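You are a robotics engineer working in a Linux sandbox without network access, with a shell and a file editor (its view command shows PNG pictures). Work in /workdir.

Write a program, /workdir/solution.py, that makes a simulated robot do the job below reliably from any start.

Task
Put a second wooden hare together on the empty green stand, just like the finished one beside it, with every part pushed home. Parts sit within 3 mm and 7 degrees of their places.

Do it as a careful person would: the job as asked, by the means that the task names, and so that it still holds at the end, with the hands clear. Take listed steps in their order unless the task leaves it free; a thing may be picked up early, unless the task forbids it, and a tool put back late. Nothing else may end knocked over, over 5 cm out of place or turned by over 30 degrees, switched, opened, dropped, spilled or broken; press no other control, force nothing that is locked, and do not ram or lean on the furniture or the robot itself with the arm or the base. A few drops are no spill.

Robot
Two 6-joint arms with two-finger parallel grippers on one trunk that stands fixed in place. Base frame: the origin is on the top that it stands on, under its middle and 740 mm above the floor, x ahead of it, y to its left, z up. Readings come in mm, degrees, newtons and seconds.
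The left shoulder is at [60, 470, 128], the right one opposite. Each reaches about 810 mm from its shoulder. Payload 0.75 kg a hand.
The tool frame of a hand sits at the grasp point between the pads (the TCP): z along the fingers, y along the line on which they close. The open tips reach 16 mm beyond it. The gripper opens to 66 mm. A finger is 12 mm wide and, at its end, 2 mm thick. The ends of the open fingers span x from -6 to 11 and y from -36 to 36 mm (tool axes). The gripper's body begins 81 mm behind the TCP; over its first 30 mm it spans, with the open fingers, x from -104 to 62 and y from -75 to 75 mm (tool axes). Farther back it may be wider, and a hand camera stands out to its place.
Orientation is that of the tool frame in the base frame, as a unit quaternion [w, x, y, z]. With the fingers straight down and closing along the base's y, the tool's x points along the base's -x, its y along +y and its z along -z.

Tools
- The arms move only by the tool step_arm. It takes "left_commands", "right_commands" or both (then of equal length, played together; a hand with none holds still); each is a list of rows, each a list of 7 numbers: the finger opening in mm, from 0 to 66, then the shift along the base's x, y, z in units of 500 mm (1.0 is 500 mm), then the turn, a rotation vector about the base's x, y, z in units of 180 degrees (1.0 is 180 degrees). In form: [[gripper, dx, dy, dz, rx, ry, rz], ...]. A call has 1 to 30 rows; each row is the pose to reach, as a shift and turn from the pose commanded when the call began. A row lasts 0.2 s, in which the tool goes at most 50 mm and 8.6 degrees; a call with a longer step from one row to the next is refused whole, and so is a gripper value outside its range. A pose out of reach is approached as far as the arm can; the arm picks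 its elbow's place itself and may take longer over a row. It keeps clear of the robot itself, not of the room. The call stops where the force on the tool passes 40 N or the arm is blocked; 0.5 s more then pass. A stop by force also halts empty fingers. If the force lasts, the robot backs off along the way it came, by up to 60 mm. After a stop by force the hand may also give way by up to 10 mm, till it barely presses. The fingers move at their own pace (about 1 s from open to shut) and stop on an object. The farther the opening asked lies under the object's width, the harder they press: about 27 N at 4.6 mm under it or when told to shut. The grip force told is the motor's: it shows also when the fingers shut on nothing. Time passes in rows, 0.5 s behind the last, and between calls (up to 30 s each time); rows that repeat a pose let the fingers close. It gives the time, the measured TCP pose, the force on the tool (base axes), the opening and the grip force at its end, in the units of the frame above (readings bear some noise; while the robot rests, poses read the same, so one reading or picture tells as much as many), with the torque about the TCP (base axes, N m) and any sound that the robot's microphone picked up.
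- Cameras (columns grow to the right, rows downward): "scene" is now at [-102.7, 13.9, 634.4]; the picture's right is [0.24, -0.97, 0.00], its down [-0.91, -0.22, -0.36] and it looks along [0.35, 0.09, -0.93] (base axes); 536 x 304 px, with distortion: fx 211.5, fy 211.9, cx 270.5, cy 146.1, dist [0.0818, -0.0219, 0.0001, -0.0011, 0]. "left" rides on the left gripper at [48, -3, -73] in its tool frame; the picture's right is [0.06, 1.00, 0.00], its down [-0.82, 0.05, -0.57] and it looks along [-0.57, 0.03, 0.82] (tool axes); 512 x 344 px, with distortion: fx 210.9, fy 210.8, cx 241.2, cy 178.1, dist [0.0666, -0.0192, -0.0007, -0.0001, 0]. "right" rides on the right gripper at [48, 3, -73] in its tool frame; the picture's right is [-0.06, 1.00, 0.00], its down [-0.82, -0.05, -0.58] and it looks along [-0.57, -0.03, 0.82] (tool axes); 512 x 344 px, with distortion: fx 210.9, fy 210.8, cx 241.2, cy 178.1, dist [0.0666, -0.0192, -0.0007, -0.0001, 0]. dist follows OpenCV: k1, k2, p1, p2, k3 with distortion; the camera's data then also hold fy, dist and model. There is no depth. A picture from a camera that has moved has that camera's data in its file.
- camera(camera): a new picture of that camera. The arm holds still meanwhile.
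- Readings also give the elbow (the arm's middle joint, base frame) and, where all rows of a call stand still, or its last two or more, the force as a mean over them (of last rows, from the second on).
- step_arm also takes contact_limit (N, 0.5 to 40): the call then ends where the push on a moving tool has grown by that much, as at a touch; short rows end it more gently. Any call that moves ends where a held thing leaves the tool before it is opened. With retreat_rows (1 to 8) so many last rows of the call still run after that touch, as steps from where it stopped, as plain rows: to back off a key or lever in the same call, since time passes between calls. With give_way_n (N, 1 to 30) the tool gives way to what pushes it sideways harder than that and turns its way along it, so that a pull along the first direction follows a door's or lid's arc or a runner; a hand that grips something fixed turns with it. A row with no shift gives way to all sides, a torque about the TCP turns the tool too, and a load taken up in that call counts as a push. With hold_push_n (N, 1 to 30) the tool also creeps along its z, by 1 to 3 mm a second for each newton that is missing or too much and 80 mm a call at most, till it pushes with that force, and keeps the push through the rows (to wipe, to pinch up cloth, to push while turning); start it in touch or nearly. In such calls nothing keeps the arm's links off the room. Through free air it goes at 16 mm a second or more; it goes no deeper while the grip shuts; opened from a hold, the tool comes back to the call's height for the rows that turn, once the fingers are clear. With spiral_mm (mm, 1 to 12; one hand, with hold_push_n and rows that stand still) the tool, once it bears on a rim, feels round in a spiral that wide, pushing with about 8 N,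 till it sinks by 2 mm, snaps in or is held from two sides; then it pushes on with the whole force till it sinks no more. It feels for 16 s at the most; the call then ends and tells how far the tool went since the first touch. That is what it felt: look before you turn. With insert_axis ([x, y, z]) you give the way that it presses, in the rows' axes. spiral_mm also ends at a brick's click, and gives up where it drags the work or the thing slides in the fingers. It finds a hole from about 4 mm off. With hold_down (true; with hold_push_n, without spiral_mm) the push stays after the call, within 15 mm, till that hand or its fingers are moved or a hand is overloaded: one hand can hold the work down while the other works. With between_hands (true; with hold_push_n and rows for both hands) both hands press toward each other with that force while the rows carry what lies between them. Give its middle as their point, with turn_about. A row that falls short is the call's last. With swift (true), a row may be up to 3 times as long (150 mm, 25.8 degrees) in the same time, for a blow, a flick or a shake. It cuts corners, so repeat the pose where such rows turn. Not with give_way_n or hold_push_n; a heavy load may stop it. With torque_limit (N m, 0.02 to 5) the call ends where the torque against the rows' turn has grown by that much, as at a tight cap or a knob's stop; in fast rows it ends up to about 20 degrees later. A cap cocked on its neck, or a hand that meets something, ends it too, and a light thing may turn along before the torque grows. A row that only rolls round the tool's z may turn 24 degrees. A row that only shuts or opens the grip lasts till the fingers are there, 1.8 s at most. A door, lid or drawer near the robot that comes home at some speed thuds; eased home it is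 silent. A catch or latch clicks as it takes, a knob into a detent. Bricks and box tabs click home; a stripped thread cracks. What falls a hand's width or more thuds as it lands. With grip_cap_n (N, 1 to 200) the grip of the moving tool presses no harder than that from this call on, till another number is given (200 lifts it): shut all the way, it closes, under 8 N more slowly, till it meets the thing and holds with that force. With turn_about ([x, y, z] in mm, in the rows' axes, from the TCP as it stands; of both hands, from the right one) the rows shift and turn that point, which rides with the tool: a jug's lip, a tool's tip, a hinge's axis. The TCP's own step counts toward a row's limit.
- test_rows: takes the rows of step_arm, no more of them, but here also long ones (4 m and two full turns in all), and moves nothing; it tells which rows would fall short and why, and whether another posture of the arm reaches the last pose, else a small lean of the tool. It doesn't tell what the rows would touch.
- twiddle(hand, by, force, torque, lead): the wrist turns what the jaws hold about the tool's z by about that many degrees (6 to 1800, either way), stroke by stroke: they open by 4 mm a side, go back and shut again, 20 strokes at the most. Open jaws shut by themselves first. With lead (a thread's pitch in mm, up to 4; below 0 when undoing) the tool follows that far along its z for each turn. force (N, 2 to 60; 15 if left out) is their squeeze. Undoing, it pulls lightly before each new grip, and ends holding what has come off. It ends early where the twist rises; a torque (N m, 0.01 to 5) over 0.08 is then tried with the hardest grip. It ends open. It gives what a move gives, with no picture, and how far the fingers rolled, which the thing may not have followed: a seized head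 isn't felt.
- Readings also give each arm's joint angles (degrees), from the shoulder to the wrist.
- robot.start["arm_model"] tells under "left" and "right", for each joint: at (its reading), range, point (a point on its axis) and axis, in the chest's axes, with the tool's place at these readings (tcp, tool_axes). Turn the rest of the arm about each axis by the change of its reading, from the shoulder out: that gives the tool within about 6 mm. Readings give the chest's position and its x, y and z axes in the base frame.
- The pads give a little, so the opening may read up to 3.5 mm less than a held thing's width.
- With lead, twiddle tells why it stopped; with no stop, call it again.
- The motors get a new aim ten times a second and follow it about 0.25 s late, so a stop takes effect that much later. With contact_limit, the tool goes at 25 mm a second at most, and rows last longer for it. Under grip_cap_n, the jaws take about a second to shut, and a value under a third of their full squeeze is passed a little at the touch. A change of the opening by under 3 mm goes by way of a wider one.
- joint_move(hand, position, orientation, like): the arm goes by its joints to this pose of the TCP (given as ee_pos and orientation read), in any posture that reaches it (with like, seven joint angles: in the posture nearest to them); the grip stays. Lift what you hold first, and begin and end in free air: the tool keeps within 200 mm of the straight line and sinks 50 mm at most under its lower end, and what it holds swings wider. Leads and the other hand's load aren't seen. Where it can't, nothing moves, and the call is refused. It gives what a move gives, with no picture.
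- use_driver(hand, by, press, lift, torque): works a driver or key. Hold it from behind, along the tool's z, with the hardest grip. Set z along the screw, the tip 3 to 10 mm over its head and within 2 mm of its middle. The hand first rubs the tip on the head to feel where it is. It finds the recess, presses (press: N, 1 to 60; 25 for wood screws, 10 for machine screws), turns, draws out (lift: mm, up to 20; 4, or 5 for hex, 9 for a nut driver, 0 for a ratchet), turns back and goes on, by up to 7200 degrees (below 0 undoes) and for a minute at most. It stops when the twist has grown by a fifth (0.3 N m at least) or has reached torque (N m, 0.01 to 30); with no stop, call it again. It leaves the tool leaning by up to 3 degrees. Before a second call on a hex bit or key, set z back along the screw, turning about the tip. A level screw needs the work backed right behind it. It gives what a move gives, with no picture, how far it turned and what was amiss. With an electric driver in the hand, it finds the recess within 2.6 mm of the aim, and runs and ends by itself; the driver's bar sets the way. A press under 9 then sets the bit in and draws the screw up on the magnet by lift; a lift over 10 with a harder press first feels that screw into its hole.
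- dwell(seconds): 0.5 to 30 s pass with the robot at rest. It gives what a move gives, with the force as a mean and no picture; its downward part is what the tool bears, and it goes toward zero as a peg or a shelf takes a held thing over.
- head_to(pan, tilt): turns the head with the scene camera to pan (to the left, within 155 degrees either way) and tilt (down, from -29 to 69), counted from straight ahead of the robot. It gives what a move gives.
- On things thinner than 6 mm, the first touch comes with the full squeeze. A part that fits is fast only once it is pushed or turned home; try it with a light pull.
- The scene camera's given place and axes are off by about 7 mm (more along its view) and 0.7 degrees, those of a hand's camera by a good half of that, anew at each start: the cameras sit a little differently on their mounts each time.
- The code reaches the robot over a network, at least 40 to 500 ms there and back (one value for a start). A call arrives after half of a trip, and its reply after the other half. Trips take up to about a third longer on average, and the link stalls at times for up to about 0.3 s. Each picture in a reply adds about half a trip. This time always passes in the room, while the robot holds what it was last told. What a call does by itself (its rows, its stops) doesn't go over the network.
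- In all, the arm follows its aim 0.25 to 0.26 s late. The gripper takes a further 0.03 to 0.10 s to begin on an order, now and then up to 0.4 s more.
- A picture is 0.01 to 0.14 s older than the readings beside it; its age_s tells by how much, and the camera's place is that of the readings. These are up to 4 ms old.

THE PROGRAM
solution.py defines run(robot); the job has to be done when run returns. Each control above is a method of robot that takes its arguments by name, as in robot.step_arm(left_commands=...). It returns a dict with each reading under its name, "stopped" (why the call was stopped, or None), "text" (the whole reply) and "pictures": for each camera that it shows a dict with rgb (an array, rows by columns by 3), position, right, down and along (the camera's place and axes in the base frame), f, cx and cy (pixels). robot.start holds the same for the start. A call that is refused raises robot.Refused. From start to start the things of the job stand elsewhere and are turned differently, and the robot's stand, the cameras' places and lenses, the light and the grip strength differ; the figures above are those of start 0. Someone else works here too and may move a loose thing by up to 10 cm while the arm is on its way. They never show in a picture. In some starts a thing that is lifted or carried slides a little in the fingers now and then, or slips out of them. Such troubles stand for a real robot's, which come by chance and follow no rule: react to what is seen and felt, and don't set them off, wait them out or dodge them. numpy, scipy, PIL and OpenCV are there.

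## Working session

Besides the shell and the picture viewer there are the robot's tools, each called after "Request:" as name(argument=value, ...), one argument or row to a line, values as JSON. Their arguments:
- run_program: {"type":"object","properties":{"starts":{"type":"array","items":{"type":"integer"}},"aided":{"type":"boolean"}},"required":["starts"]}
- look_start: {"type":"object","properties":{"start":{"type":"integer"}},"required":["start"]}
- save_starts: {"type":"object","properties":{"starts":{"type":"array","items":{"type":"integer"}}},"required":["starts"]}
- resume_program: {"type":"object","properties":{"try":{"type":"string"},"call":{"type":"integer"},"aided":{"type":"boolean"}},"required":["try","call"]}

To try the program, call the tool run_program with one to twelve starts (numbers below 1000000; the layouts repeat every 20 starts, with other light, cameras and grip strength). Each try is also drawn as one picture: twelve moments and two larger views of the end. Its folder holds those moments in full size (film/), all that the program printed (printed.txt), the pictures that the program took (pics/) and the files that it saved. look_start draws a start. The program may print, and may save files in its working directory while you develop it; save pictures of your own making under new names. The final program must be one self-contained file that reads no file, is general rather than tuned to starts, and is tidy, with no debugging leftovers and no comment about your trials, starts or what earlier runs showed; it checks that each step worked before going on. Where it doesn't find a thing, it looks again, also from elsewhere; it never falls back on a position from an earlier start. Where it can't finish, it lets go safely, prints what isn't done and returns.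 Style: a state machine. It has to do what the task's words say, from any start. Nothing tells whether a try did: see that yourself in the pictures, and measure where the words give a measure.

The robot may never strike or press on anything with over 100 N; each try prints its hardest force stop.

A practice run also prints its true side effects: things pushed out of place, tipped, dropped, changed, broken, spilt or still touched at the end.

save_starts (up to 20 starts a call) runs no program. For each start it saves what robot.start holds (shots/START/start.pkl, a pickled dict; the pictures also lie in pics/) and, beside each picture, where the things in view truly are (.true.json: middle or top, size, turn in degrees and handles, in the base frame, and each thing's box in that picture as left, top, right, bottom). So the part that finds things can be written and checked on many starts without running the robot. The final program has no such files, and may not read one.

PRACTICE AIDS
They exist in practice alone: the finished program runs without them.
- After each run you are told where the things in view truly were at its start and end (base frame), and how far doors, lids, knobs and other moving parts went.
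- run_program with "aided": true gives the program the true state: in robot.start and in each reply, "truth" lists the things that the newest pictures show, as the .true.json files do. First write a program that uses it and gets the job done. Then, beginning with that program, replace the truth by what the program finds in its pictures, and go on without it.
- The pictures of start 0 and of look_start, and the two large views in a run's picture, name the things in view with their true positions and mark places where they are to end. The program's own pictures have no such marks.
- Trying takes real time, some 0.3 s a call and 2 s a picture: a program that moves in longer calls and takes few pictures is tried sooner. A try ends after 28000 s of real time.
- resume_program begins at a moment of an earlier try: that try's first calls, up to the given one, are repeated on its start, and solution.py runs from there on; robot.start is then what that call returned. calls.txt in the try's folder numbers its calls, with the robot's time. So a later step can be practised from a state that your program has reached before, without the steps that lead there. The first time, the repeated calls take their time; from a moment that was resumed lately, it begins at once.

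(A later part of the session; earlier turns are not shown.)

```bash
cd /workdir; cat src/d_vision.py
```

```text
# ---------------------------------------------------------------- vision

Outline = namedtuple("Outline", "points pixels normals inner outer ends")
Fit = namedtuple("Fit", "pose score information count")
BOARD_TINT = np.array([0.08, 0.12])
# One row for each paint: weights of the colour terms in Picture.paints.
PAINT_WEIGHTS = np.array([
    [-1.62, -7.02, 4.43, -0.17, -1.13, -1.42, 1.05, -3.27, 0.49, 0.46, 0.55],
    [-3.99, 2.05, -1.35, 2.30, 1.84, 1.65, -1.98, 0.04, 0.78, 0.30, -0.56],
    [-2.47, 6.04, -1.21, -0.06, -2.22, 4.76, -1.52, 3.25, -1.63, -0.23, -0.31],
    [-3.32, 2.33, 4.37, -0.13, -1.24, -2.06, 1.93, -0.56, 1.78, 0.16, -0.09],
    [2.10, 1.72, 2.12, 2.95, -0.90, -0.96, -4.15, -1.02, -4.39, -0.64, -0.16],
    [5.06, -6.92, -7.22, -0.53, 1.13, 2.35, 1.90, 0.36, -0.28, -1.13, -0.20],
    [2.38, -3.96, -3.54, 0.51, 2.84, -0.25, 2.19, -0.23, 0.91, -0.31, -1.51],
    [-1.91, 6.93, -4.07, 0.18, -0.66, -0.23, -0.85, 0.90, -2.16, -0.62, 0.52],
    [4.36, -2.75, -4.67, -6.27, 0.67, -0.43, 3.33, 0.81, 2.79, 1.45, 2.41],
    [1.70, -4.78, 7.25, 0.83, 1.86, -0.51, -2.57, -0.43, 0.49, -0.09, -0.12],
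    [-2.29, 6.36, 3.90, 0.39, -2.20, -2.91, 0.66, 0.16, 1.23, 0.65, -0.52]], np.float32)


class Picture:
    """A camera picture with its lens and pose, the shapes that ride with the camera, and those that stood by."""

    def __init__(self, data, tint=BOARD_TINT):
        self.image = data["rgb"].astype(np.float32)
        self.size = np.array(self.image.shape[1::-1])
        self.focus = np.array([data["f"], data.get("fy", data["f"])])
        self.centre = np.array([data["cx"], data["cy"]])
        self.lens = data.get("dist", np.zeros(5))
        axes = Rotation.from_matrix(np.c_[data["right"], data["down"], data["along"]])
        self.pose = frame(axes.as_matrix(), data["position"])
        self.arm, self.riders, self.bystanders = None, [], []
        self.balance(tint)

    def colours(self):
        """Red against green, green against blue, and brightness, all as logarithms."""
        red, green, blue = np.log(cv2.GaussianBlur(self.image, (0, 0), 0.6) + 8).transpose(2, 0, 1)
        return red - green, green - blue, (red + green + blue) / 3

    def balance(self, tint):
        """Works out how likely each paint is at each pixel, given the tint that the grey board has."""
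        a, b, light = self.colours()
        cast = np.float32(tint - BOARD_TINT)
        a, b, c, local = (a - cast[0]) * 4, (b - cast[1]) * 4, (light - 4.4) * 1.5, light - cv2.blur(light, (55, 55))
        terms = np.array([np.ones_like(a), a, b, c, a * a, a * b, b * b, a * c, b * c, c * c, local * 3])
        self.paints = softmax(np.tensordot(PAINT_WEIGHTS, terms, 1), axis=0)

    def project(self, points):
        """Pixels of points given in the camera's frame."""
        k1, k2, p1, p2, k3 = self.lens
        x, y = points[..., 0] / points[..., 2], points[..., 1] / points[..., 2]
        r = np.minimum(x * x + y * y, 2.6)
        gain = 1 + r * (k1 + r * (k2 + r * k3))
        u = x * gain + 2 * p1 * x * y + p2 * (r + 2 * x * x)
        v = y * gain + p1 * (r + 2 * y * y) + 2 * p2 * x * y
        return np.stack([u, v], -1) * self.focus + self.centre

    def pixels(self, points):
        local = carry(inverse(self.pose), points)
        local[..., 2] = np.maximum(local[..., 2], 5)
        return self.project(local)

    def rays(self, pixels):
        pixels = np.asarray(pixels, float)
        rays = np.concatenate([(pixels - self.centre) / self.focus, np.ones_like(pixels[..., :1])], -1)
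        for _ in range(6):
            rays[..., :2] -= (self.project(rays) - pixels) / self.focus
        return rays @ self.pose[:3, :3].T

    def on_level(self, pixels, z):
        rays, eye = self.rays(pixels), self.pose[:3, 3]
        return eye + rays * (z - eye[2]) / np.minimum(rays[..., 2:], -1e-3)

    def blockers(self):
        """The parts of the robot that may hide something."""
        return [(shape, self.pose @ pose) for shape, pose in self.riders] + self.bystanders

    def holds(self, pixels, margin=3):
        return ((pixels > margin) & (pixels < self.size - 1 - margin)).all(-1)


def sample(image, pixels):
    pixels = pixels.astype(np.float32)
    return cv2.remap(image, pixels[..., 0], pixels[..., 1], cv2.INTER_CUBIC, borderMode=cv2.BORDER_REPLICATE)


def ray_depth(piece, eye, targets):
    """Where the rays from eye enter a convex piece: 1 is at the target, inf is a miss."""
    result = np.full(len(targets), np.inf)
    rays = targets - eye
    near = norm(np.cross(unit(rays), piece.middle - eye)) < piece.radius
    if near.any():
        slope = rays[near] @ piece.planes[:, :3].T
        where = -(piece.planes[:, :3] @ eye + piece.planes[:, 3]) / np.where(slope == 0, 1e-9, slope)
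        first = np.where(slope < 0, where, -np.inf).max(1)
        last = np.where(slope >= 0, where, np.inf).min(1)
        result[near] = np.where((first < last) & (last > 0), first, np.inf)
    return result


def walk(corners, local, pixels, usable, spacing):
    """Even samples round a loop: its two corners, the blend of them and the outward normal."""
    following = np.roll(corners, -1)
    a, b = pixels[corners], pixels[following]
    lengths = norm(b - a) + 1e-9
    marks = np.r_[0, np.cumsum(lengths)]
    count = int(min(marks[-1] / spacing, 400)) + 1
    along = (np.arange(count) + 0.5) * marks[-1] / count
    side = np.searchsorted(marks, along) - 1
    share = (along - marks[side]) / lengths[side]
    first, second = corners[side], following[side]
    blend = share * local[first, 2] / (share * local[first, 2] + (1 - share) * local[second, 2])
    winding = np.sign(np.sum(a[:, 0] * b[:, 1] - a[:, 1] * b[:, 0]))
    normals = (b - a)[side, ::-1] * [winding, -winding] / lengths[side, None]
    return np.c_[first, second, blend, normals][usable[first] & usable[second] & (marks[-1] > 6)]


def outline(picture, shape, pose, others=(), spacing=2.0):
    """Samples on those edges of the shape that the picture should show."""
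    to_camera = inverse(picture.pose) @ pose
    eye = inverse(to_camera)[:3, 3]
    local = carry(to_camera, shape.points)
    usable = local[:, 2] > 8
    local[:, 2] = np.maximum(local[:, 2], 8)
    pixels = picture.project(local)
    flat = (local[:, :2] / local[:, 2:]).astype(np.float32)
    loops = []
    for index, piece in enumerate(shape.pieces):
        hull = cv2.convexHull(flat[piece.corners], returnPoints=False)[:, 0]
        loops.append((piece.corners[hull], index, piece.paint, -1))
    for mark in shape.marks:
        facing = np.sum(unit(eye - shape.points[mark.corners]) * mark.normals, 1) > 0.25
        usable[mark.corners] &= facing
        if facing.any():
            loops.append((mark.corners, mark.piece, mark.paint, shape.pieces[mark.piece].paint))
    rows = [walk(loop[0], local, pixels, usable, spacing) for loop in loops]
    owner, inner, outer = np.repeat([loop[1:] for loop in loops], [len(r) for r in rows], 0).T
    rows = np.vstack(rows)
    ends, blend, normals = rows[:, :2].astype(int), rows[:, 2:3], rows[:, 3:]
    points = shape.points[ends[:, 0]] * (1 - blend) + shape.points[ends[:, 1]] * blend
    local = carry(to_camera, points)
    pixels = picture.project(local)
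    keep = picture.holds(pixels) & (norm(local[:, :2]) < 1.5 * local[:, 2])

    beside = carry(picture.pose, local + level(normals, 0) * local[:, 2:] * 0.8 / picture.focus[0])
    limit = 1 - 1.5 / norm(local)
    behind = np.where(outer >= 0, -np.inf, np.inf)
    for number, (thing, place) in enumerate([(shape, pose), *others, *picture.blockers()]):
        if number and thing is shape and place is pose:
            continue
        back = inverse(place)
        eye, targets = carry(back, picture.pose[:3, 3]), carry(back, beside)
        if not np.any(norm(np.cross(unit(targets - eye), thing.middle - eye)) < thing.radius):
            continue
        for index, piece in enumerate(thing.pieces):
            depth = ray_depth(piece, eye, targets)
            if number == 0:
                depth[owner == index] = np.inf
            keep &= depth > limit
            nearer = depth < behind
            behind[nearer], outer[nearer] = depth[nearer], piece.paint
    keep &= outer != inner
    return Outline(points[keep], pixels[keep], normals[keep], inner[keep], outer[keep], rows[keep, :3])


def find_edges(picture, edges, reach):
    """How far outside each sample the picture's edge lies, and how convincing it is."""
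    steps = np.arange(-reach - 3, reach + 3.01, 0.5)
    across = edges.pixels[:, None] + steps[:, None] * edges.normals[:, None]
    tangents = edges.normals[:, None, ::-1] * [1, -1]
    colours = sum(sample(picture.image, across + k * tangents) for k in (-0.8, 0, 0.8)) / 3
    slope = 2 * norm(gaussian_filter1d(colours, 1.2, axis=1, order=1))
    contrast = slope / (gaussian_filter1d(colours.mean(2), 2, axis=1) + 25)
    inside = np.zeros(slope.shape)
    for paints, weight in ((edges.inner, 1.0), (edges.outer, -0.7)):
        for paint in np.unique(paints[paints >= 0]):
            inside[paints == paint] += weight * sample(picture.paints[paint], across[paints == paint])
    inside = uniform_filter1d(inside, 4, axis=1)
    quality = np.zeros(slope.shape)
    quality[:, 4:-4] = np.clip(0.2 + inside[:, :-8] - inside[:, 8:], 0.02, 1)
    quality[:, 1:-1] *= (slope[:, 1:-1] > slope[:, :-2]) & (slope[:, 1:-1] >= slope[:, 2:])
    quality *= contrast / (contrast + 0.08) * (np.abs(steps) <= reach)
    best = np.argmax(quality * np.exp(-0.5 * (steps / reach) ** 2), 1).clip(1, len(steps) - 2)
    before, peak, after = (slope[np.arange(len(best)), best + k] for k in (-1, 0, 1))
    fine = np.clip((before - after) / np.minimum(before - 2 * peak + after, -1e-6), -2, 2)
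    return steps[best] + fine / 4, quality[np.arange(len(best)), best]


def leverage(picture, edges, pose, pivot):
    """Pixels by which each edge sample moves outward for each component of a nudge."""
    points = carry(pose, edges.points)
    local = carry(inverse(picture.pose), points)
    normals = edges.normals * picture.focus
    pull = np.c_[normals, -np.sum(normals * local[:, :2], 1) / local[:, 2]] / local[:, 2:]
    pull = pull @ picture.pose[:3, :3].T
    return np.c_[pull, np.radians(np.cross(points - carry(pose, pivot), pull))]


def stiffness(spread, axes=np.eye(4)):
    """Information matrix of a pose known to within spread, along and about the given axes."""
    basis = np.kron(np.eye(2), axes[:3, :3])
    return basis @ np.diag(np.array(spread, float) ** -2) @ basis.T


def loosened(information, spread):
    """What is left of an information matrix under a further doubt of this spread."""
    return np.linalg.inv(np.linalg.inv(information) + np.diag(np.square(spread)))


def doubt(picture, reference):
    """Information matrix of a picture's pose against that of another: nearby postures agree best."""
    same_arm = picture.arm is not None and picture.arm is reference.arm
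    spread = min(1.8, 0.05 + 0.015 * np.abs(picture.joints - reference.joints).sum()) if same_arm else 1.8
    return stiffness(spread * np.array([1, 1, 1, 0.2, 0.2, 0.2]))


def fit_together(pictures, guesses, others=(), reaches=(6, 4, 2.5, 1.5)):
    """Draws the edges of some shapes onto those of the pictures.

    A guess is a shape, a pose and a prior that holds it near that pose. The last picture is taken to be
    where it says; the others may be a little off.
    """
    shapes, expected, priors = zip(*guesses)
    count, pivot = len(shapes), carry(expected[0], shapes[0].middle)
    prior = block_diag(*priors, *(doubt(picture, pictures[-1]) for picture in pictures[:-1]))
    state, poses = np.zeros((count + len(pictures), 6)), list(expected)
    for reach in reaches:
        rows = []
        for slot, picture in enumerate(pictures, count):
            error = nudge(np.eye(4), state[slot], pivot)
            placed = [(shape, error @ pose) for shape, pose in zip(shapes, poses)]
            for index, (shape, pose) in enumerate(placed):
                edges = outline(picture, shape, pose, [*placed, *others])
                lever = np.zeros((len(edges.points), *state.shape))
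                if len(lever):
                    lever[:, index] = leverage(picture, edges, pose, shape.middle)
                    lever[:, slot] = leverage(picture, edges, pose, carry(inverse(pose), pivot))
                    rows.append(np.c_[lever[:, :-1].reshape(len(lever), -1), *find_edges(picture, edges, reach),
                                      np.full(len(lever), index)])
        if sum(map(len, rows)) < 12:
            return [Fit(pose, 0.0, prior, 0) for _, pose, prior in guesses]
        rows = np.vstack(rows)
        lever, (offsets, quality, owner) = rows[:, :-3], rows[:, -3:].T
        step, scale = np.zeros(len(prior)), max(0.35, reach / 4)
        for power in (1, 1, 2, 2, 2):
            weights = quality / (1 + ((offsets - lever @ step) / scale) ** 2) ** power / (2 * scale) ** 2
            information = lever.T @ (lever * weights[:, None])
            step = np.linalg.solve(information + prior, lever.T @ (weights * offsets) - prior @ state[:-1].ravel())
        state[:-1] += step.reshape(-1, 6)
        poses = [nudge(pose, change, shape.middle) for pose, change, shape in zip(expected, state, shapes)]
    merit = quality * np.exp(-0.5 * ((offsets - lever @ step) / 0.7) ** 2)
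    counts = np.bincount(owner.astype(int), minlength=count)
    return [Fit(poses[k], merit[owner == k].sum() / max(counts[k], 1), (information + prior)[6 * k:, 6 * k:][:6, :6], counts[k])
            for k in range(count)]


def fit(pictures, shape, pose, prior, others=(), reaches=(6, 4, 2.5, 1.5)):
    return fit_together(pictures, [(shape, pose, prior)], others, reaches)[0]


def best_fit(pictures, shape, poses, prior, others=(), reaches=(6, 4, 2.5, 1.5, 1.5)):
    return max((fit(pictures, shape, pose, prior, others, reaches) for pose in poses), key=evidence)


def evidence(found):
    """Edges that were found count for a fit, and edges that are missing against it."""
    return found.count * (found.score - 0.25)


def grid(reach, step):
    """Level offsets within reach."""
    steps = np.arange(-(reach // step), reach // step + 1) * step
    offsets = level(np.stack(np.meshgrid(steps, steps), -1).reshape(-1, 2), 0)
    return offsets[norm(offsets) <= reach]


def slide(pictures, shape, pose, offsets, others=(), band=2.0):
    """Shifts a pose to where the paints change across its outline as they should. Returns merit and pose."""
    middle = carry(pose, shape.middle)
    merit = np.zeros(len(offsets))
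    for picture in pictures:
        edges = outline(picture, shape, pose, others, 3.0)
        moved = picture.pixels(carry(pose, edges.points) + offsets[:, None])
        depth = max(1.2, band * picture.focus[0] / norm(middle - picture.pose[:3, 3]))
        for side in (1, -1):
            u, v = (moved - side * depth * edges.normals).round().clip(0, picture.size - 1).astype(int).transpose(2, 0, 1)
            merit += side * picture.paints[edges.inner, v, u].sum(1)
        merit -= 0.25 * len(edges.inner)
    return merit.max(), shift(*offsets[merit.argmax()]) @ pose


def board_tint(pictures, board):
    """The tint with which a camera shows the grey board."""
    spots = carry(board, grid(330, 15) * [0.25, 1, 0] + [0, 0, BOARD_TOP])
    tints = []
    for picture in pictures:
        pixels = picture.pixels(spots)
        u, v = pixels[picture.holds(pixels)].astype(int).T
        a, b, light = (colour[v, u] for colour in picture.colours())
        tints.append(np.c_[a, b][(light > 4.4) & (np.abs(a - BOARD_TINT[0]) < 0.2)])
    tints = np.vstack(tints)
    return np.median(tints, 0) if len(tints) > 50 else BOARD_TINT


def cover(picture, things):
    """A mask of the pixels that these things take up, leaving out flat ground."""
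    mask = np.zeros(picture.image.shape[:2], np.float32)
    for shape, pose in things:
        points = carry(pose, shape.points)
        pixels, ahead = picture.pixels(points).clip(-9000, 9000), carry(inverse(picture.pose), points)[:, 2] > 5
        for piece in shape.pieces:
            if piece.paint not in (GREEN, GREY) and ahead[piece.corners].any():
                cv2.fillConvexPoly(mask, cv2.convexHull(np.int32(pixels[piece.corners].round())), 1)
    return mask


def vote(pictures, paints, points, known):
    """For each paint, how much of it the pictures show at each point of a field, where no known thing is in the way."""
    votes, voters = 0, 0.3
    for picture in pictures:
        pixels = picture.pixels(points)
        free = 1 - cv2.dilate(cover(picture, known + picture.blockers()), np.ones((5, 5)))
        weight = picture.holds(pixels) * sample(free, pixels).clip(0, 1)
        votes = votes + weight * np.array([sample(picture.paints[paint], pixels) for paint in paints])
        voters = voters + weight
    return votes / voters
```

```bash
cd /workdir; cat src/e_arm.py src/f_room.py
```

```text
# ---------------------------------------------------------------- arms

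UPPER_ARM, FOREARM, HAND = np.array([59.55, 0, 300]), 300.0, 199.7
JOINT_RANGE = np.array([[-40, 125], [-55, 70], [2, 178], [-175, 175], [12, 126], [-175, 175]], float)
TOOL_TO_HAND = shift(2.9, 0, 16.5)
MAX_OPENING = 66.0


class Blocked(Exception):
    """A move did not get where it was meant to."""


class Arm:
    """One arm: its kinematics, its calibration, and moves that make up for the play of its joints."""

    def __init__(self, robot, side):
        self.robot, self.side = robot, side
        self.sign = 1.0 if side == "right" else -1.0
        self.shoulder = np.add(robot.start["chest position"], robot.start["arm_model"][side]["point"][1])
        self.offsets = np.zeros(6)
        self.lag, self.looseness = np.zeros(6), np.ones(6)
        self.strain = np.zeros(3)
        self.grip = MAX_OPENING
        self.read(robot.start)
        self.nominal_mount = inverse(self.tool(self.joints)) @ Picture(robot.start["pictures"][side]).pose
        self.mount = self.nominal_mount
        self.camera_to_hand = inverse(self.mount) @ TOOL_TO_HAND
        self.rest = self.joints_for(shift(330, -430 * self.sign, 270) @ DOWN)
        self.tint = BOARD_TINT
        self.load = None

    def read(self, reply):
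        w, x, y, z = reply[self.side + "_orientation"]
        tool = frame(Rotation.from_quat([x, y, z, w]).as_matrix(), reply[self.side + "_ee_pos"])
        told = np.delete(reply[self.side + "_joint angles"], 2)
        joints = self.solve(tool)
        self.joints = joints if np.all(np.abs(joints - told) < 2) else told
        self.opening = reply[self.side + "_gripper_width"]
        self.force = np.array(reply.get(self.side + "_mean force", reply[self.side + "_force"]))
        self.reply = reply

    def links(self, joints):
        """Elbow, wrist and tool frame at these joint angles."""
        waist = shift(*self.shoulder) @ turn(Z, self.sign * joints[0])
        elbow = waist @ turn(Y, joints[1]) @ shift(*UPPER_ARM) @ turn(Y, joints[2] - 90)
        wrist = elbow @ shift(FOREARM) @ turn(X, self.sign * joints[3]) @ turn(Y, joints[4])
        return elbow, wrist, wrist @ turn(X, self.sign * joints[5]) @ shift(HAND) @ turn(Y, 90)

    def tool(self, joints):
        return self.links(joints)[2]

    def solve(self, tool):
        """Joint angles for a tool frame; nan where it is out of reach."""
        wrist = tool[:3, 3] - HAND * tool[:3, 2] - self.shoulder
        upper = norm(UPPER_ARM)
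        cosine = (wrist @ wrist - upper ** 2 - FOREARM ** 2) / (2 * upper * FOREARM)
        if abs(cosine) > 1:
            return np.full(6, np.nan)
        bend = np.arccos(cosine)
        lean = np.arctan2(norm(wrist[:2]), wrist[2]) - np.arctan2(FOREARM * np.sin(bend), upper + FOREARM * cosine)
        crank = np.arctan2(UPPER_ARM[0], UPPER_ARM[2])
        waist, shoulder, elbow = np.degrees([np.arctan2(wrist[1], wrist[0]), lean - crank, bend + crank])
        m = (turn(Z, waist) @ turn(Y, shoulder + elbow - 90)).T[:3, :3] @ (tool @ turn(Y, -90))[:3, :3]
        roll, pitch, spin = np.degrees([np.arctan2(m[1, 0], -m[2, 0]), np.arccos(np.clip(m[0, 0], -1, 1)),
                                        np.arctan2(m[0, 1], m[0, 2])])
        return np.array([self.sign * waist, shoulder, elbow, self.sign * roll, pitch, self.sign * spin])

    def camera_at(self, joints):
        return self.tool(joints + self.offsets) @ self.mount

    def hand_at(self, joints):
        return self.camera_at(joints) @ self.camera_to_hand

    @property
    def hand(self):
        return self.hand_at(self.joints)

    def joints_for(self, hand):
        return self.solve(hand @ inverse(self.mount @ self.camera_to_hand)) - self.offsets

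    def slack(self, joints):
        """Degrees to the nearest joint limit; negative where the posture is out of reach."""
        if np.isnan(joints).any():
            return -1.0
        stretched = joints[2] - 25
        return min(np.min(joints - JOINT_RANGE[:, 0]), np.min(JOINT_RANGE[:, 1] - joints), stretched)

    def play(self):
        """By how much each joint trails its command; the shoulder's grows with its load."""
        elbow, wrist, _ = self.links(self.joints)
        reach = norm(wrist[:2, 3] - self.shoulder[:2])
        return self.looseness * [0.12, np.clip(0.1 + 0.0016 * reach, 0.4, 0.95), 0.4, 0.2, 0.22, 0.15]

    def gauge(self):
        """Measures the play of the shoulder and the elbow by rocking them to and fro."""
        swing, lost = np.array([0, -2.8, 2.2, 0, 0, 0]), []
        for sign in (1, -1, 1, -1, 1):
            before = self.joints
            step = difference(self.tool(before + sign * swing), self.tool(before))
            self.call([step / 2, step, step])
            lost.append(np.abs(swing) - np.abs(self.joints - before))
        self.looseness[1:3] *= 0.92 * (np.mean(lost[1:], 0) / 2 / self.play())[1:3].clip(0.4, 1.4)
        self.lag = np.where(swing, np.sign(swing) * self.play(), self.lag)

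    def call(self, rows, **options):
        rows = [[float(self.grip), *map(float, np.r_[row[:3] / 500, row[3:] / 180])] for row in rows]
        try:
            reply = self.robot.step_arm(**{self.side + "_commands": rows}, **options)
        except self.robot.Refused as refusal:
            raise Blocked(str(refusal)) from refusal
        self.read(reply)
        if self.load and self.opening < 0.6 * self.load.width:
            raise Blocked(f"the {self.load.kind.name} slipped out of the fingers")
        return reply

    def follow(self, path, pace=45.0, settle=0):
        """Runs through a list of joint angles, pace mm a row at most, and stays at the last for some rows."""
        play, last, lag, aims = self.play(), self.joints, self.lag, []
        for joints in path:
            lag = np.where(np.abs(joints - last) > 0.03, np.sign(joints - last) * play, lag)
            aims.append(joints + lag)
            last = joints
        rows, last = [], self.joints + self.lag
        for aim in aims:
            count = 1
            while True:
                poses = [self.tool(last + (aim - last) * k / count) for k in range(count + 1)]
                steps = np.array([difference(b, a) for a, b in zip(poses, poses[1:])])
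                excess = max(norm(steps[:, :3]).max() / pace, norm(steps[:, 3:]).max() / 8.2)
                if excess <= 1:
                    break
                count = max(count + 1, int(count * excess))
            rows += poses[1:]
            last = aim
        origin, rows = self.tool(self.joints + self.lag), rows + rows[-1:] * settle
        while rows:
            now, rows = rows[:21], rows[21:]
            stopped = self.call([difference(row, origin) for row in now])["stopped"]
            if stopped:
                self.lag = np.zeros(6)
                raise Blocked(stopped)
            origin = now[-1]
        self.lag = np.clip(last - self.joints, -play, play)

    def line(self, hand, step=8.0):
        """Joint angles along the straight line from here to a pose of the hand."""
        start = self.hand
        change = difference(hand, start)
        count = int(max(norm(change[:3]) / step, norm(change[3:]) / 6)) + 1
        path = [self.joints_for(nudge(start, change * (k + 1) / count)) for k in range(count)]
        if np.isnan(path).any():
            raise Blocked("out of reach")
        return path

    def glide(self, hand, pace=15.0):
        self.follow(self.line(hand, min(pace, 8)), pace, 1)

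    def correct(self, hand, point, spread):
        """One small move of a point of the hand toward where it should be.

        Every joint that moves adds some scatter, and one that turns back through its play adds more,
        so only those are moved that are worth it.
        """
        here, before = self.hand, self.joints
        error = difference(hand, here, point) / spread
        effect = np.array([difference(self.hand_at(before + 0.1 * e), here, point) / 0.1 / spread for e in np.eye(6)]).T
        options, backlash = [], 0.05 + 0.25 * self.play()
        for moved in map(np.array, product((True, False), repeat=6)):
            columns, step = effect[:, moved], np.zeros(6)
            step[moved] = np.linalg.solve(columns.T @ columns + 0.02 * np.eye(moved.sum()), columns.T @ error)
            scatter = moved * np.where(step * self.lag > 0, 0.02, backlash)
            options.append((np.sum((error - effect @ step) ** 2) + np.sum((effect * scatter) ** 2), step))
        step = min(options, key=itemgetter(0))[1]
        if step.any():
            self.follow([before + step])
            taut = (self.joints - before) * np.sign(step) > 0.05
            self.lag = np.where(taut, np.sign(step) * self.play(), self.lag)

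    def creep(self, hand, way, point=(0, 0, 0), stride=2.0, push=3.5, spread=0.4):
        """Inches along a way toward a pose of the hand, keeping a point of it on that line.

        It stops when the hand bears on something and is push mm behind its orders. Returns the distance left.
        """
        def remaining():
            return difference(hand, self.hand, point)[:3] @ way

        spread = np.r_[spread + 0.3 * np.abs(way), 0.8, 0.8, 0.8]
        behind, left = 0.0, remaining()
        for _ in range(int(max(left, 0) / stride + push) + 7):
            bearing = self.force @ way < -3.5
            if left < 0.7 or behind > (push if bearing else push + 4):
                break
            step = min(left, stride)
            self.correct(shift(*(step - left) * way) @ hand, point, spread)
            done, left = left - remaining(), remaining()
            behind = behind + step - done if done < 0.6 * step else behind / 3
        self.strain = self.strain + behind * way
        return left

    def relax(self):
        """Takes back the orders that the hand could not follow, so that it stops pressing."""
        strain, self.strain = self.strain, np.zeros(3)
        if norm(strain) > 1:
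            self.call([np.r_[-strain, 0, 0, 0]])

        self.grip = float(np.clip(opening, 0, MAX_OPENING))
        self.call([np.zeros(6)])

    def shapes(self, joints=None, opening=None):
        """The hand, the forearm and what the hand holds, as they would be at these joint angles."""
        joints = self.joints if joints is None else joints
        elbow, _, tool = self.links(joints + self.offsets)
        hand = tool @ self.mount @ self.camera_to_hand
        held = [(self.load.kind.shape, hand @ self.load.in_hand)] if self.load else []
        return hand_shapes(hand, self.opening if opening is None else opening) + [(FOREARM_SHAPE, elbow)] + held

    def look(self):
        """Takes a picture, whose pose also tells where the joints have settled."""
        picture = Picture(self.robot.camera(camera=self.side)["pictures"][self.side], self.tint)
        settled = self.solve(picture.pose @ inverse(self.nominal_mount)) - self.joints
        if np.all(np.abs(settled) < 2):
            self.joints, self.lag = self.joints + settled, np.clip(self.lag - settled, -self.play(), self.play())
        picture.arm, picture.joints, picture.opening = self, self.joints, self.opening
        return self.place(picture)

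    def place(self, picture):
        """Gives one of this arm's pictures its pose according to the calibration."""
        picture.pose = self.camera_at(picture.joints)
        picture.riders = hand_shapes(self.camera_to_hand, picture.opening)[:2]
        return picture

    def viewpoint(self, target, azimuth, elevation, distance, squint=27):
        """The pose of the hand whose camera sees a point so many degrees off the fingers' direction."""
        hand = turn(Z, azimuth) @ turn(Y, elevation + squint - 90) @ DOWN
        eye = target - distance * (turn(Z, azimuth) @ turn(Y, elevation))[:3, 0]
        return shift(*(eye - (hand @ inverse(self.camera_to_hand))[:3, 3])) @ hand

    def find_fingers(self, pictures):
        """Measures how the camera sits on the hand, from the open fingers in its pictures."""
        view = copy.copy(pictures[0])
        view.pose, view.riders = np.eye(4), []
        view.image = np.mean([picture.image for picture in pictures], 0)
        view.paints = np.broadcast_to(1 / (1 + (view.image.mean(2) / 105) ** 6), view.paints.shape)
        ends, roots = fingers(round(view.opening, 1))
        pose = inverse(self.nominal_mount) @ TOOL_TO_HAND
        offsets = np.vstack([grid(16, 1.5) + depth * Z for depth in range(-20, 21, 2)])
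        pose = slide([view], ends, pose, offsets, [(roots, pose)])[1]
        for reaches in ((8, 6, 4), (4, 3, 2, 2)):
            pose = fit([view], ends, pose, stiffness((4, 4, 4, 0.2, 0.2, 0.2)), [(roots, pose)], reaches).pose
        self.camera_to_hand = pose
        self.mount = TOOL_TO_HAND @ inverse(pose)


def calibrate(arms, sightings, stand):
    """Finds joint offsets and camera mounts under which all sightings show the stand in one place.

    A sighting is an arm, its joint angles, the stand's pose in its camera, and a weighting matrix.
    """
    seats = [TOOL_TO_HAND @ inverse(arm.camera_to_hand) for arm in arms]
    spread = np.r_[np.tile([1, 1, 1, 2.5, 1.5, 2, 1.5, 1.5, 1.5, 0.4, 0.4, 0.4], len(arms)), 10, 10, 3]

    def misfit(values):
        for arm, seat, own in zip(arms, seats, values[:-3].reshape(-1, 12)):
            arm.offsets, arm.mount = own[:6], nudge(seat, own[6:], inverse(seat)[:3, 3])
        pose = nudge(stand, np.r_[values[-3:-1], 0, 0, 0, values[-1]])
        errors = [weight @ difference(arm.camera_at(joints) @ seen, pose, STAND.middle)
                  for arm, joints, seen, weight in sightings]
        return np.concatenate([*errors, values / spread])

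    values = least_squares(misfit, np.zeros(len(spread)), loss="soft_l1", xtol=1e-4).x
    misfit(values)
    return nudge(stand, np.r_[values[-3:-1], 0, 0, 0, values[-1]])
# ---------------------------------------------------------------- the room

# The table, and the space behind and beside the robot, which the arms stay out of.
BOUNDS = Shape([(piece, OAK) for piece in (
    box(-900, 900, -1200, 1200, -50, 0), box(-900, -230, -1200, 1200, 0, 900),
    box(-900, 900, 620, 1200, 0, 150), box(-900, 900, -1200, -620, 0, 150))])
BOUNDS.skin = np.zeros((0, 3))
# Views of a point: elevation, distance beyond the one that is wished for, and squint.
LOOKOUTS = [(30, 0, 27), (45, 0, 27), (60, 10, 27), (30, 35, 27), (45, 40, 27), (60, 50, 27), (75, 40, 27), (60, 110, 27),
            (80, 120, 27), *product((20, 32), (20, 50, 80, 120), (12,)), (45, 80, 12), (45, 120, 12)]


@dataclass(eq=False)
class Part:
    kind: Kind
    pose: np.ndarray                # where it lies
    certainty: np.ndarray           # information matrix of that pose
    engaged: bool = False           # whether it sits in a slot or on a peg
    in_hand: np.ndarray = None      # while it is held: its pose in the hand's frame,
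    width: float = 0.0              # and the opening of the fingers

    @property
    def middle(self):
        return carry(self.pose, self.kind.shape.middle)


class Room:
    """What is known to stand where, and the ways that keep clear of it."""

    def __init__(self, arms):
        self.arms = arms
        self.stand = self.board = self.model = None
        self.loose, self.unknown = [], []
        self.fitted, self.hare = [], STAND

    def set_fitted(self, fitted):
        self.fitted, self.hare = fitted, assembly(fitted)

    def free_seats(self, kind):
        return [number for number in range(len(kind.seats)) if (kind, number) not in self.fitted]

    def missing(self):
        """The kinds of which a part is needed but not yet found."""
        return [kind for kind in KINDS if sum(part.kind is kind for part in self.loose) < len(self.free_seats(kind))]

    def floor(self):
        return [(BOUNDS, np.eye(4))] + [(BOARD, self.board)] * (self.board is not None)

    def things(self, without=None):
        standing = [(self.hare, self.stand), (FINISHED_HARE, self.model)]
        standing += [(part.kind.shape, part.pose) for part in self.loose if part is not without and part.in_hand is None]
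        return [thing for thing in standing if thing[1] is not None]

    def other(self, arm):
        return self.arms[self.arms[0] is arm]

    def fixtures(self):
        return [(TRUNK, np.eye(4))] + [(ARM_BASE, shift(*arm.shoulder[:2])) for arm in self.arms]

    def obstacles(self, without=None):
        unknown = [(UNKNOWN_PART, shift(*spot[:2])) for spot in self.unknown]
        return self.floor() + self.things(without) + self.fixtures() + unknown

    def support(self, points):
        """Height of the table, the board or the stand under each point."""
        def over(shape, pose):
            return (np.abs(carry(inverse(pose), points)[..., :2]) < shape.high[:2]).all(-1)

        return np.maximum(over(BOARD, self.board) * BOARD_TOP, over(STAND, self.stand) * STAND_TOP)

    def laid(self, shape, pose):
        """A pose raised or lowered till the shape touches what is under it."""
        points = carry(pose, shape.skin)
        return shift(z=(self.support(points) - points[:, 2]).max()) @ pose

    def route(self, arm, goal, margin):
        """Postures that lead to the goal clear of everything, or None."""
        def raised(joints, height):
            hand = arm.hand_at(joints)
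            inward = unit(np.r_[(arm.shoulder - hand[:3, 3])[:2], 0])
            for pull in range(0, 200, 20):
                lifted = arm.joints_for(shift(*(height * Z + pull * inward)) @ hand)
                if lifted[2] > 30:
                    lifted[5] = joints[5] if abs(lifted[5] - joints[5]) > 90 else lifted[5]
                    return lifted.clip(JOINT_RANGE[:, 0] + 3, JOINT_RANGE[:, 1] - 3)
            return joints

        def clear(a, b):
            sweep = np.abs(b - a) @ [9, 8, 7, 4, 4, 2]
            for share in np.random.default_rng(0).permutation(np.linspace(0, 1, int(sweep / 20) + 2)):
                shapes = arm.shapes(a + (b - a) * share, opening)
                need = min(margin, *(gap + norm(difference(shapes[0][1], hand)[:3]) / 8 for hand, gap in ends))
                if clearance(shapes, obstacles, need) < need:
                    return False
            return True

        opening = max(arm.opening, arm.grip)
        obstacles = self.obstacles() + self.other(arm).shapes()
        ends = [(arm.hand_at(joints), clearance(arm.shapes(joints, opening), obstacles) - 2) for joints in (arm.joints, goal)]
        if ends[1][1] < -4:
            return None
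        if clear(arm.joints, goal):
            return [goal]
        heights = (0, 40, 80, 130, 190, 250)
        ups = {h: raised(arm.joints, h) if h else arm.joints for h in heights}
        downs = {h: raised(goal, h) if h else goal for h in heights}
        can_rise = lru_cache(None)(lambda h: not h or clear(arm.joints, ups[h]))
        can_sink = lru_cache(None)(lambda h: not h or clear(downs[h], goal))
        for up, down in sorted(product(heights, heights), key=sum)[1:]:
            if can_rise(up) and can_sink(down) and clear(ups[up], downs[down]):
                return [ups[up]] * (up > 0) + [downs[down]] * (down > 0) + [goal]
        return None

    def go(self, arm, goal, margin):
        route = self.route(arm, goal, margin) if arm.slack(goal) > 0 else None
        if route is None:
            raise Blocked("no clear way")
        arm.follow(route, settle=2)
        if norm(difference(arm.hand, arm.hand_at(goal))[:3]) > 25:
            raise Blocked("the arm fell short")

    def park(self, arm):
        if np.abs(arm.joints - arm.rest).max() > 4:
            self.go(arm, arm.rest, 30)

    def park_both(self):
        """Parks the arms, the higher hand first."""
        for arm in sorted(self.arms, key=lambda arm: -arm.hand[2, 3]):
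            self.park(arm)

    def travel(self, arm, hand, margin=18.0):
        """Parks the other arm and brings this one to a pose of the hand."""
        self.park(self.other(arm))
        self.go(arm, arm.joints_for(hand), margin)

    def hidden(self, point, eye, others):
        """Whether one of these things stands between an eye and a point."""
        for shape, pose in others:
            back = inverse(pose)
            if any(ray_depth(piece, carry(back, eye), carry(back, [point]))[0] < 0.9 for piece in shape.pieces):
                return True
        return False

    def lookouts(self, arms, point, eyes, others, distance, elevation, busy=()):
        """Arms and postures for a close look at a point: first those that add most to the views from these eyes."""
        options, obstacles = [], self.obstacles() + list(busy)
        for arm, azimuth, (slope, extra, squint) in product(arms, range(0, 360, 20), LOOKOUTS):
            hand = arm.viewpoint(point, azimuth, slope, distance + extra, squint)
            joints, eye = arm.joints_for(hand), carry(hand, inverse(arm.camera_to_hand)[:3, 3])
            if arm.slack(joints) > 5:
                apart = [angle_between(eye - point, earlier - point) for earlier in eyes]
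                apart = min([70] + apart + [180 - angle for angle in apart])
                cost = extra / 30 + abs(slope - elevation) / 25 - apart / 12 + np.abs(joints - arm.joints).max() / 120
                options.append((cost, arm, joints, eye))
        for _, arm, joints, eye in sorted(options, key=itemgetter(0)):
            if not self.hidden(point, eye, others) and clearance(arm.shapes(joints, MAX_OPENING), obstacles, 18) >= 18:
                yield arm, joints
```

```bash
cd /workdir; cat src/g_planner.py
```

```text
# ---------------------------------------------------------------- choosing grasps

APPROACH = 45.0
HOVER = 18.0
DETOUR = 8.0


def cheapest(options, bound, cost, limit=np.inf):
    """The least cost under limit and its option, given a quick lower bound of the cost."""
    best = np.inf, None
    for least, option in sorted(((bound(*option), option) for option in options), key=itemgetter(0)):
        if least >= min(limit, best[0]):
            break
        price = cost(*option)
        if price < min(limit, best[0]):
            best = price, option
    return best


class Planner:
    """Works out how to take up one part and where to bring it: to a seat, or to a spot for a new grip."""

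    def __init__(self, room, part, spots, setbacks):
        self.room, self.part, self.kind, self.setbacks = room, part, part.kind, setbacks
        self.obstacles = room.obstacles(part)
        self.holds = list(product(room.arms, self.kind.grasps))
        self.targets = [(number, spin) for number in room.free_seats(self.kind) for spin in spins(self.kind.turns)]
        self.stopovers = [(room.laid(self.kind.shape, shift(*spot) @ spin @ resting(self.kind.shape, up)), cost)
                          for up, cost in self.kind.rests if np.isfinite(cost) for spot in spots for spin in spins(12)]
        for name in ("taking", "seat_bound", "seating", "onward_bound", "onward"):
            setattr(self, name, lru_cache(None)(getattr(self, name)))

    def awkwardness(self, arm, hand, *more):
        """The cost of having the hand at these poses, which lie close together; inf where it cannot be."""
        if hand[2, 2] > -0.4:
            return np.inf
        postures = [arm.joints_for(pose) for pose in (hand, *more)]
        slack = min(arm.slack(joints) for joints in postures)
        if slack < 3 or np.ptp(postures, axis=0).max() > 90:
            return np.inf
        misses = [difference(hand, tried) / [30, 30, 30, 20, 20, 20] for which, tried in self.setbacks if which is arm]
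        return max(0, 1 - slack / 20) * 2 + sum(8 * np.exp(-miss @ miss) for miss in misses)

    def tightness(self, arm, hand, opening, obstacles):
        """The cost of coming to a pose along the fingers, between these things."""
        as_read = hand @ inverse(arm.tool(arm.joints_for(hand)) @ TOOL_TO_HAND)
        floor, gap = clearance(hand_shapes(hand, opening), obstacles[:2], 2), 8.0
        for back in (0, 15, APPROACH):
            shapes = arm.shapes(arm.joints_for(hand @ shift(z=-back)), opening)[:4]
            gap = min(gap, clearance(shapes[:1], obstacles[2:], 8), clearance(shapes[1:], obstacles, 14) - 6,
                      clearance(shapes, [(TRUNK, as_read)], 8))
        return np.inf if min(gap, floor) < -2 else (1 - gap / 8) ** 2 * 4 + max(0, 1 - floor) * 4

    def handling(self, arm, grasp, pose):
        """The cost and the finger opening for taking the part from a pose, or for leaving it there."""
        hand = pose @ grasp.hand
        cost = self.awkwardness(arm, hand, hand @ shift(z=-APPROACH), shift(z=30) @ hand)
        best = np.inf, 0
        for spare, extra in ((18, 0), (11, 0.6), (7, 1.5)) if np.isfinite(cost) else ():
            if best[0] > extra:
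                opening = min(grasp.width + spare, MAX_OPENING)
                best = min(best, (self.tightness(arm, hand, opening, self.obstacles) + extra, opening))
        return cost + best[0], best[1]

    def taking(self, arm, grasp):
        return self.handling(arm, grasp, self.part.pose)

    def seated(self, number, spin):
        return self.room.stand @ self.kind.seats[number] @ spin

    def fitting(self, arm, grasp, pose):
        """The cost of bringing the part into this seated pose."""
        hand = pose @ grasp.hand
        hover = pose @ shift(*-(self.kind.travel + HOVER) * self.kind.way) @ grasp.hand
        cost = self.awkwardness(arm, hand, hover, hand @ shift(z=-APPROACH))
        if np.isinf(cost):
            return cost
        hare = [(self.room.hare, self.room.stand)]
        shut, opened = hand_shapes(hand, grasp.width), hand_shapes(hand, grasp.width + 5)
        gap = min(clearance([shut[0], opened[0]], hare, 2), clearance(opened[1:], hare, 8) - 5)
        others = [thing for thing in self.obstacles if thing[0] is not self.room.hare]
        return cost + self.tightness(arm, hand, grasp.width + 5, others) + (np.inf if gap < -1 else max(0, 1 - gap) * 3)

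    def seat_bound(self, arm, grasp):
        return min(self.awkwardness(arm, self.seated(*target) @ grasp.hand) for target in self.targets)

    def seating(self, arm, grasp):
        """The cost of the best seat for this grasp, and that seat's number and spin."""
        return cheapest(self.targets, lambda *target: self.awkwardness(arm, self.seated(*target) @ grasp.hand),
                        lambda *target: self.fitting(arm, grasp, self.seated(*target)))

    def direct_bound(self, arm, grasp, pose):
        seat = self.seat_bound(arm, grasp)
        return seat if np.isinf(seat) else seat + grasp.cost + self.awkwardness(arm, pose @ grasp.hand)

    def direct(self, pose):
        """The cost of the best way from a pose straight to a seat, and its arm and grasp."""
        def cost(arm, grasp):
            seat = self.seating(arm, grasp)[0]
            return seat if np.isinf(seat) else seat + grasp.cost + self.handling(arm, grasp, pose)[0]

        return cheapest(self.holds, lambda arm, grasp: self.direct_bound(arm, grasp, pose), cost)

    def unfinished(self, stop):
        """The cost of a stopover that will take yet another one."""
        return 40 + angle_between(self.stopovers[stop][0][:3, 2], Z) / 10

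    def onward_bound(self, stop):
        return min(self.unfinished(stop), *(self.direct_bound(*hold, self.stopovers[stop][0]) for hold in self.holds))

    def onward(self, stop):
        return min(self.unfinished(stop), self.direct(self.stopovers[stop][0])[0])

    def detour(self, holds, limit):
        """The cost of the best way over a stopover for holds (arm, grasp, cost so far), and the hold and the stop."""
        def bound(arm, grasp, spent, stop):
            pose, risk = self.stopovers[stop]
            cost = spent + DETOUR + risk + self.awkwardness(arm, pose @ grasp.hand)
            return cost + self.onward_bound(stop) if cost < limit else np.inf

        def cost(arm, grasp, spent, stop):
            pose, risk = self.stopovers[stop]
            cost = spent + DETOUR + risk + self.handling(arm, grasp, pose)[0]
            return cost + self.onward(stop) if cost < limit else np.inf

        return cheapest([(*hold, stop) for hold in holds for stop in range(len(self.stopovers))], bound, cost, limit)

    def first_grip(self):
        """The arm, the grasp and the opening with which to take up the part, or None."""
        cost, hold = self.direct(self.part.pose)
        if cost > DETOUR + 2:
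            holds = [(arm, grasp, grasp.cost / 2 + self.taking(arm, grasp)[0]) for arm, grasp in self.holds]
            holds = sorted((hold for hold in holds if np.isfinite(hold[2])), key=itemgetter(2))
            hold = self.detour(holds[:40], cost)[1] or hold
        return hold and (*hold[:2], self.taking(*hold[:2])[1])

    def destination(self, arm, planned, may_fit):
        """For the part as it sits in this hand: a seat's number and spin, or else a pose to set it down in."""
        grasp = Grasp(inverse(self.part.in_hand), self.part.width, 0)
        if norm(difference(grasp.hand, planned.hand) / [4, 4, 4, 8, 8, 8]) < 1:
            grasp = planned
        cost, target = self.seating(arm, grasp) if may_fit else (np.inf, None)
        choice = self.detour([(arm, grasp, 0)], cost)[1] if cost > DETOUR + 4 else None
        return (None, self.stopovers[choice[-1]][0]) if choice else (target, None)
```

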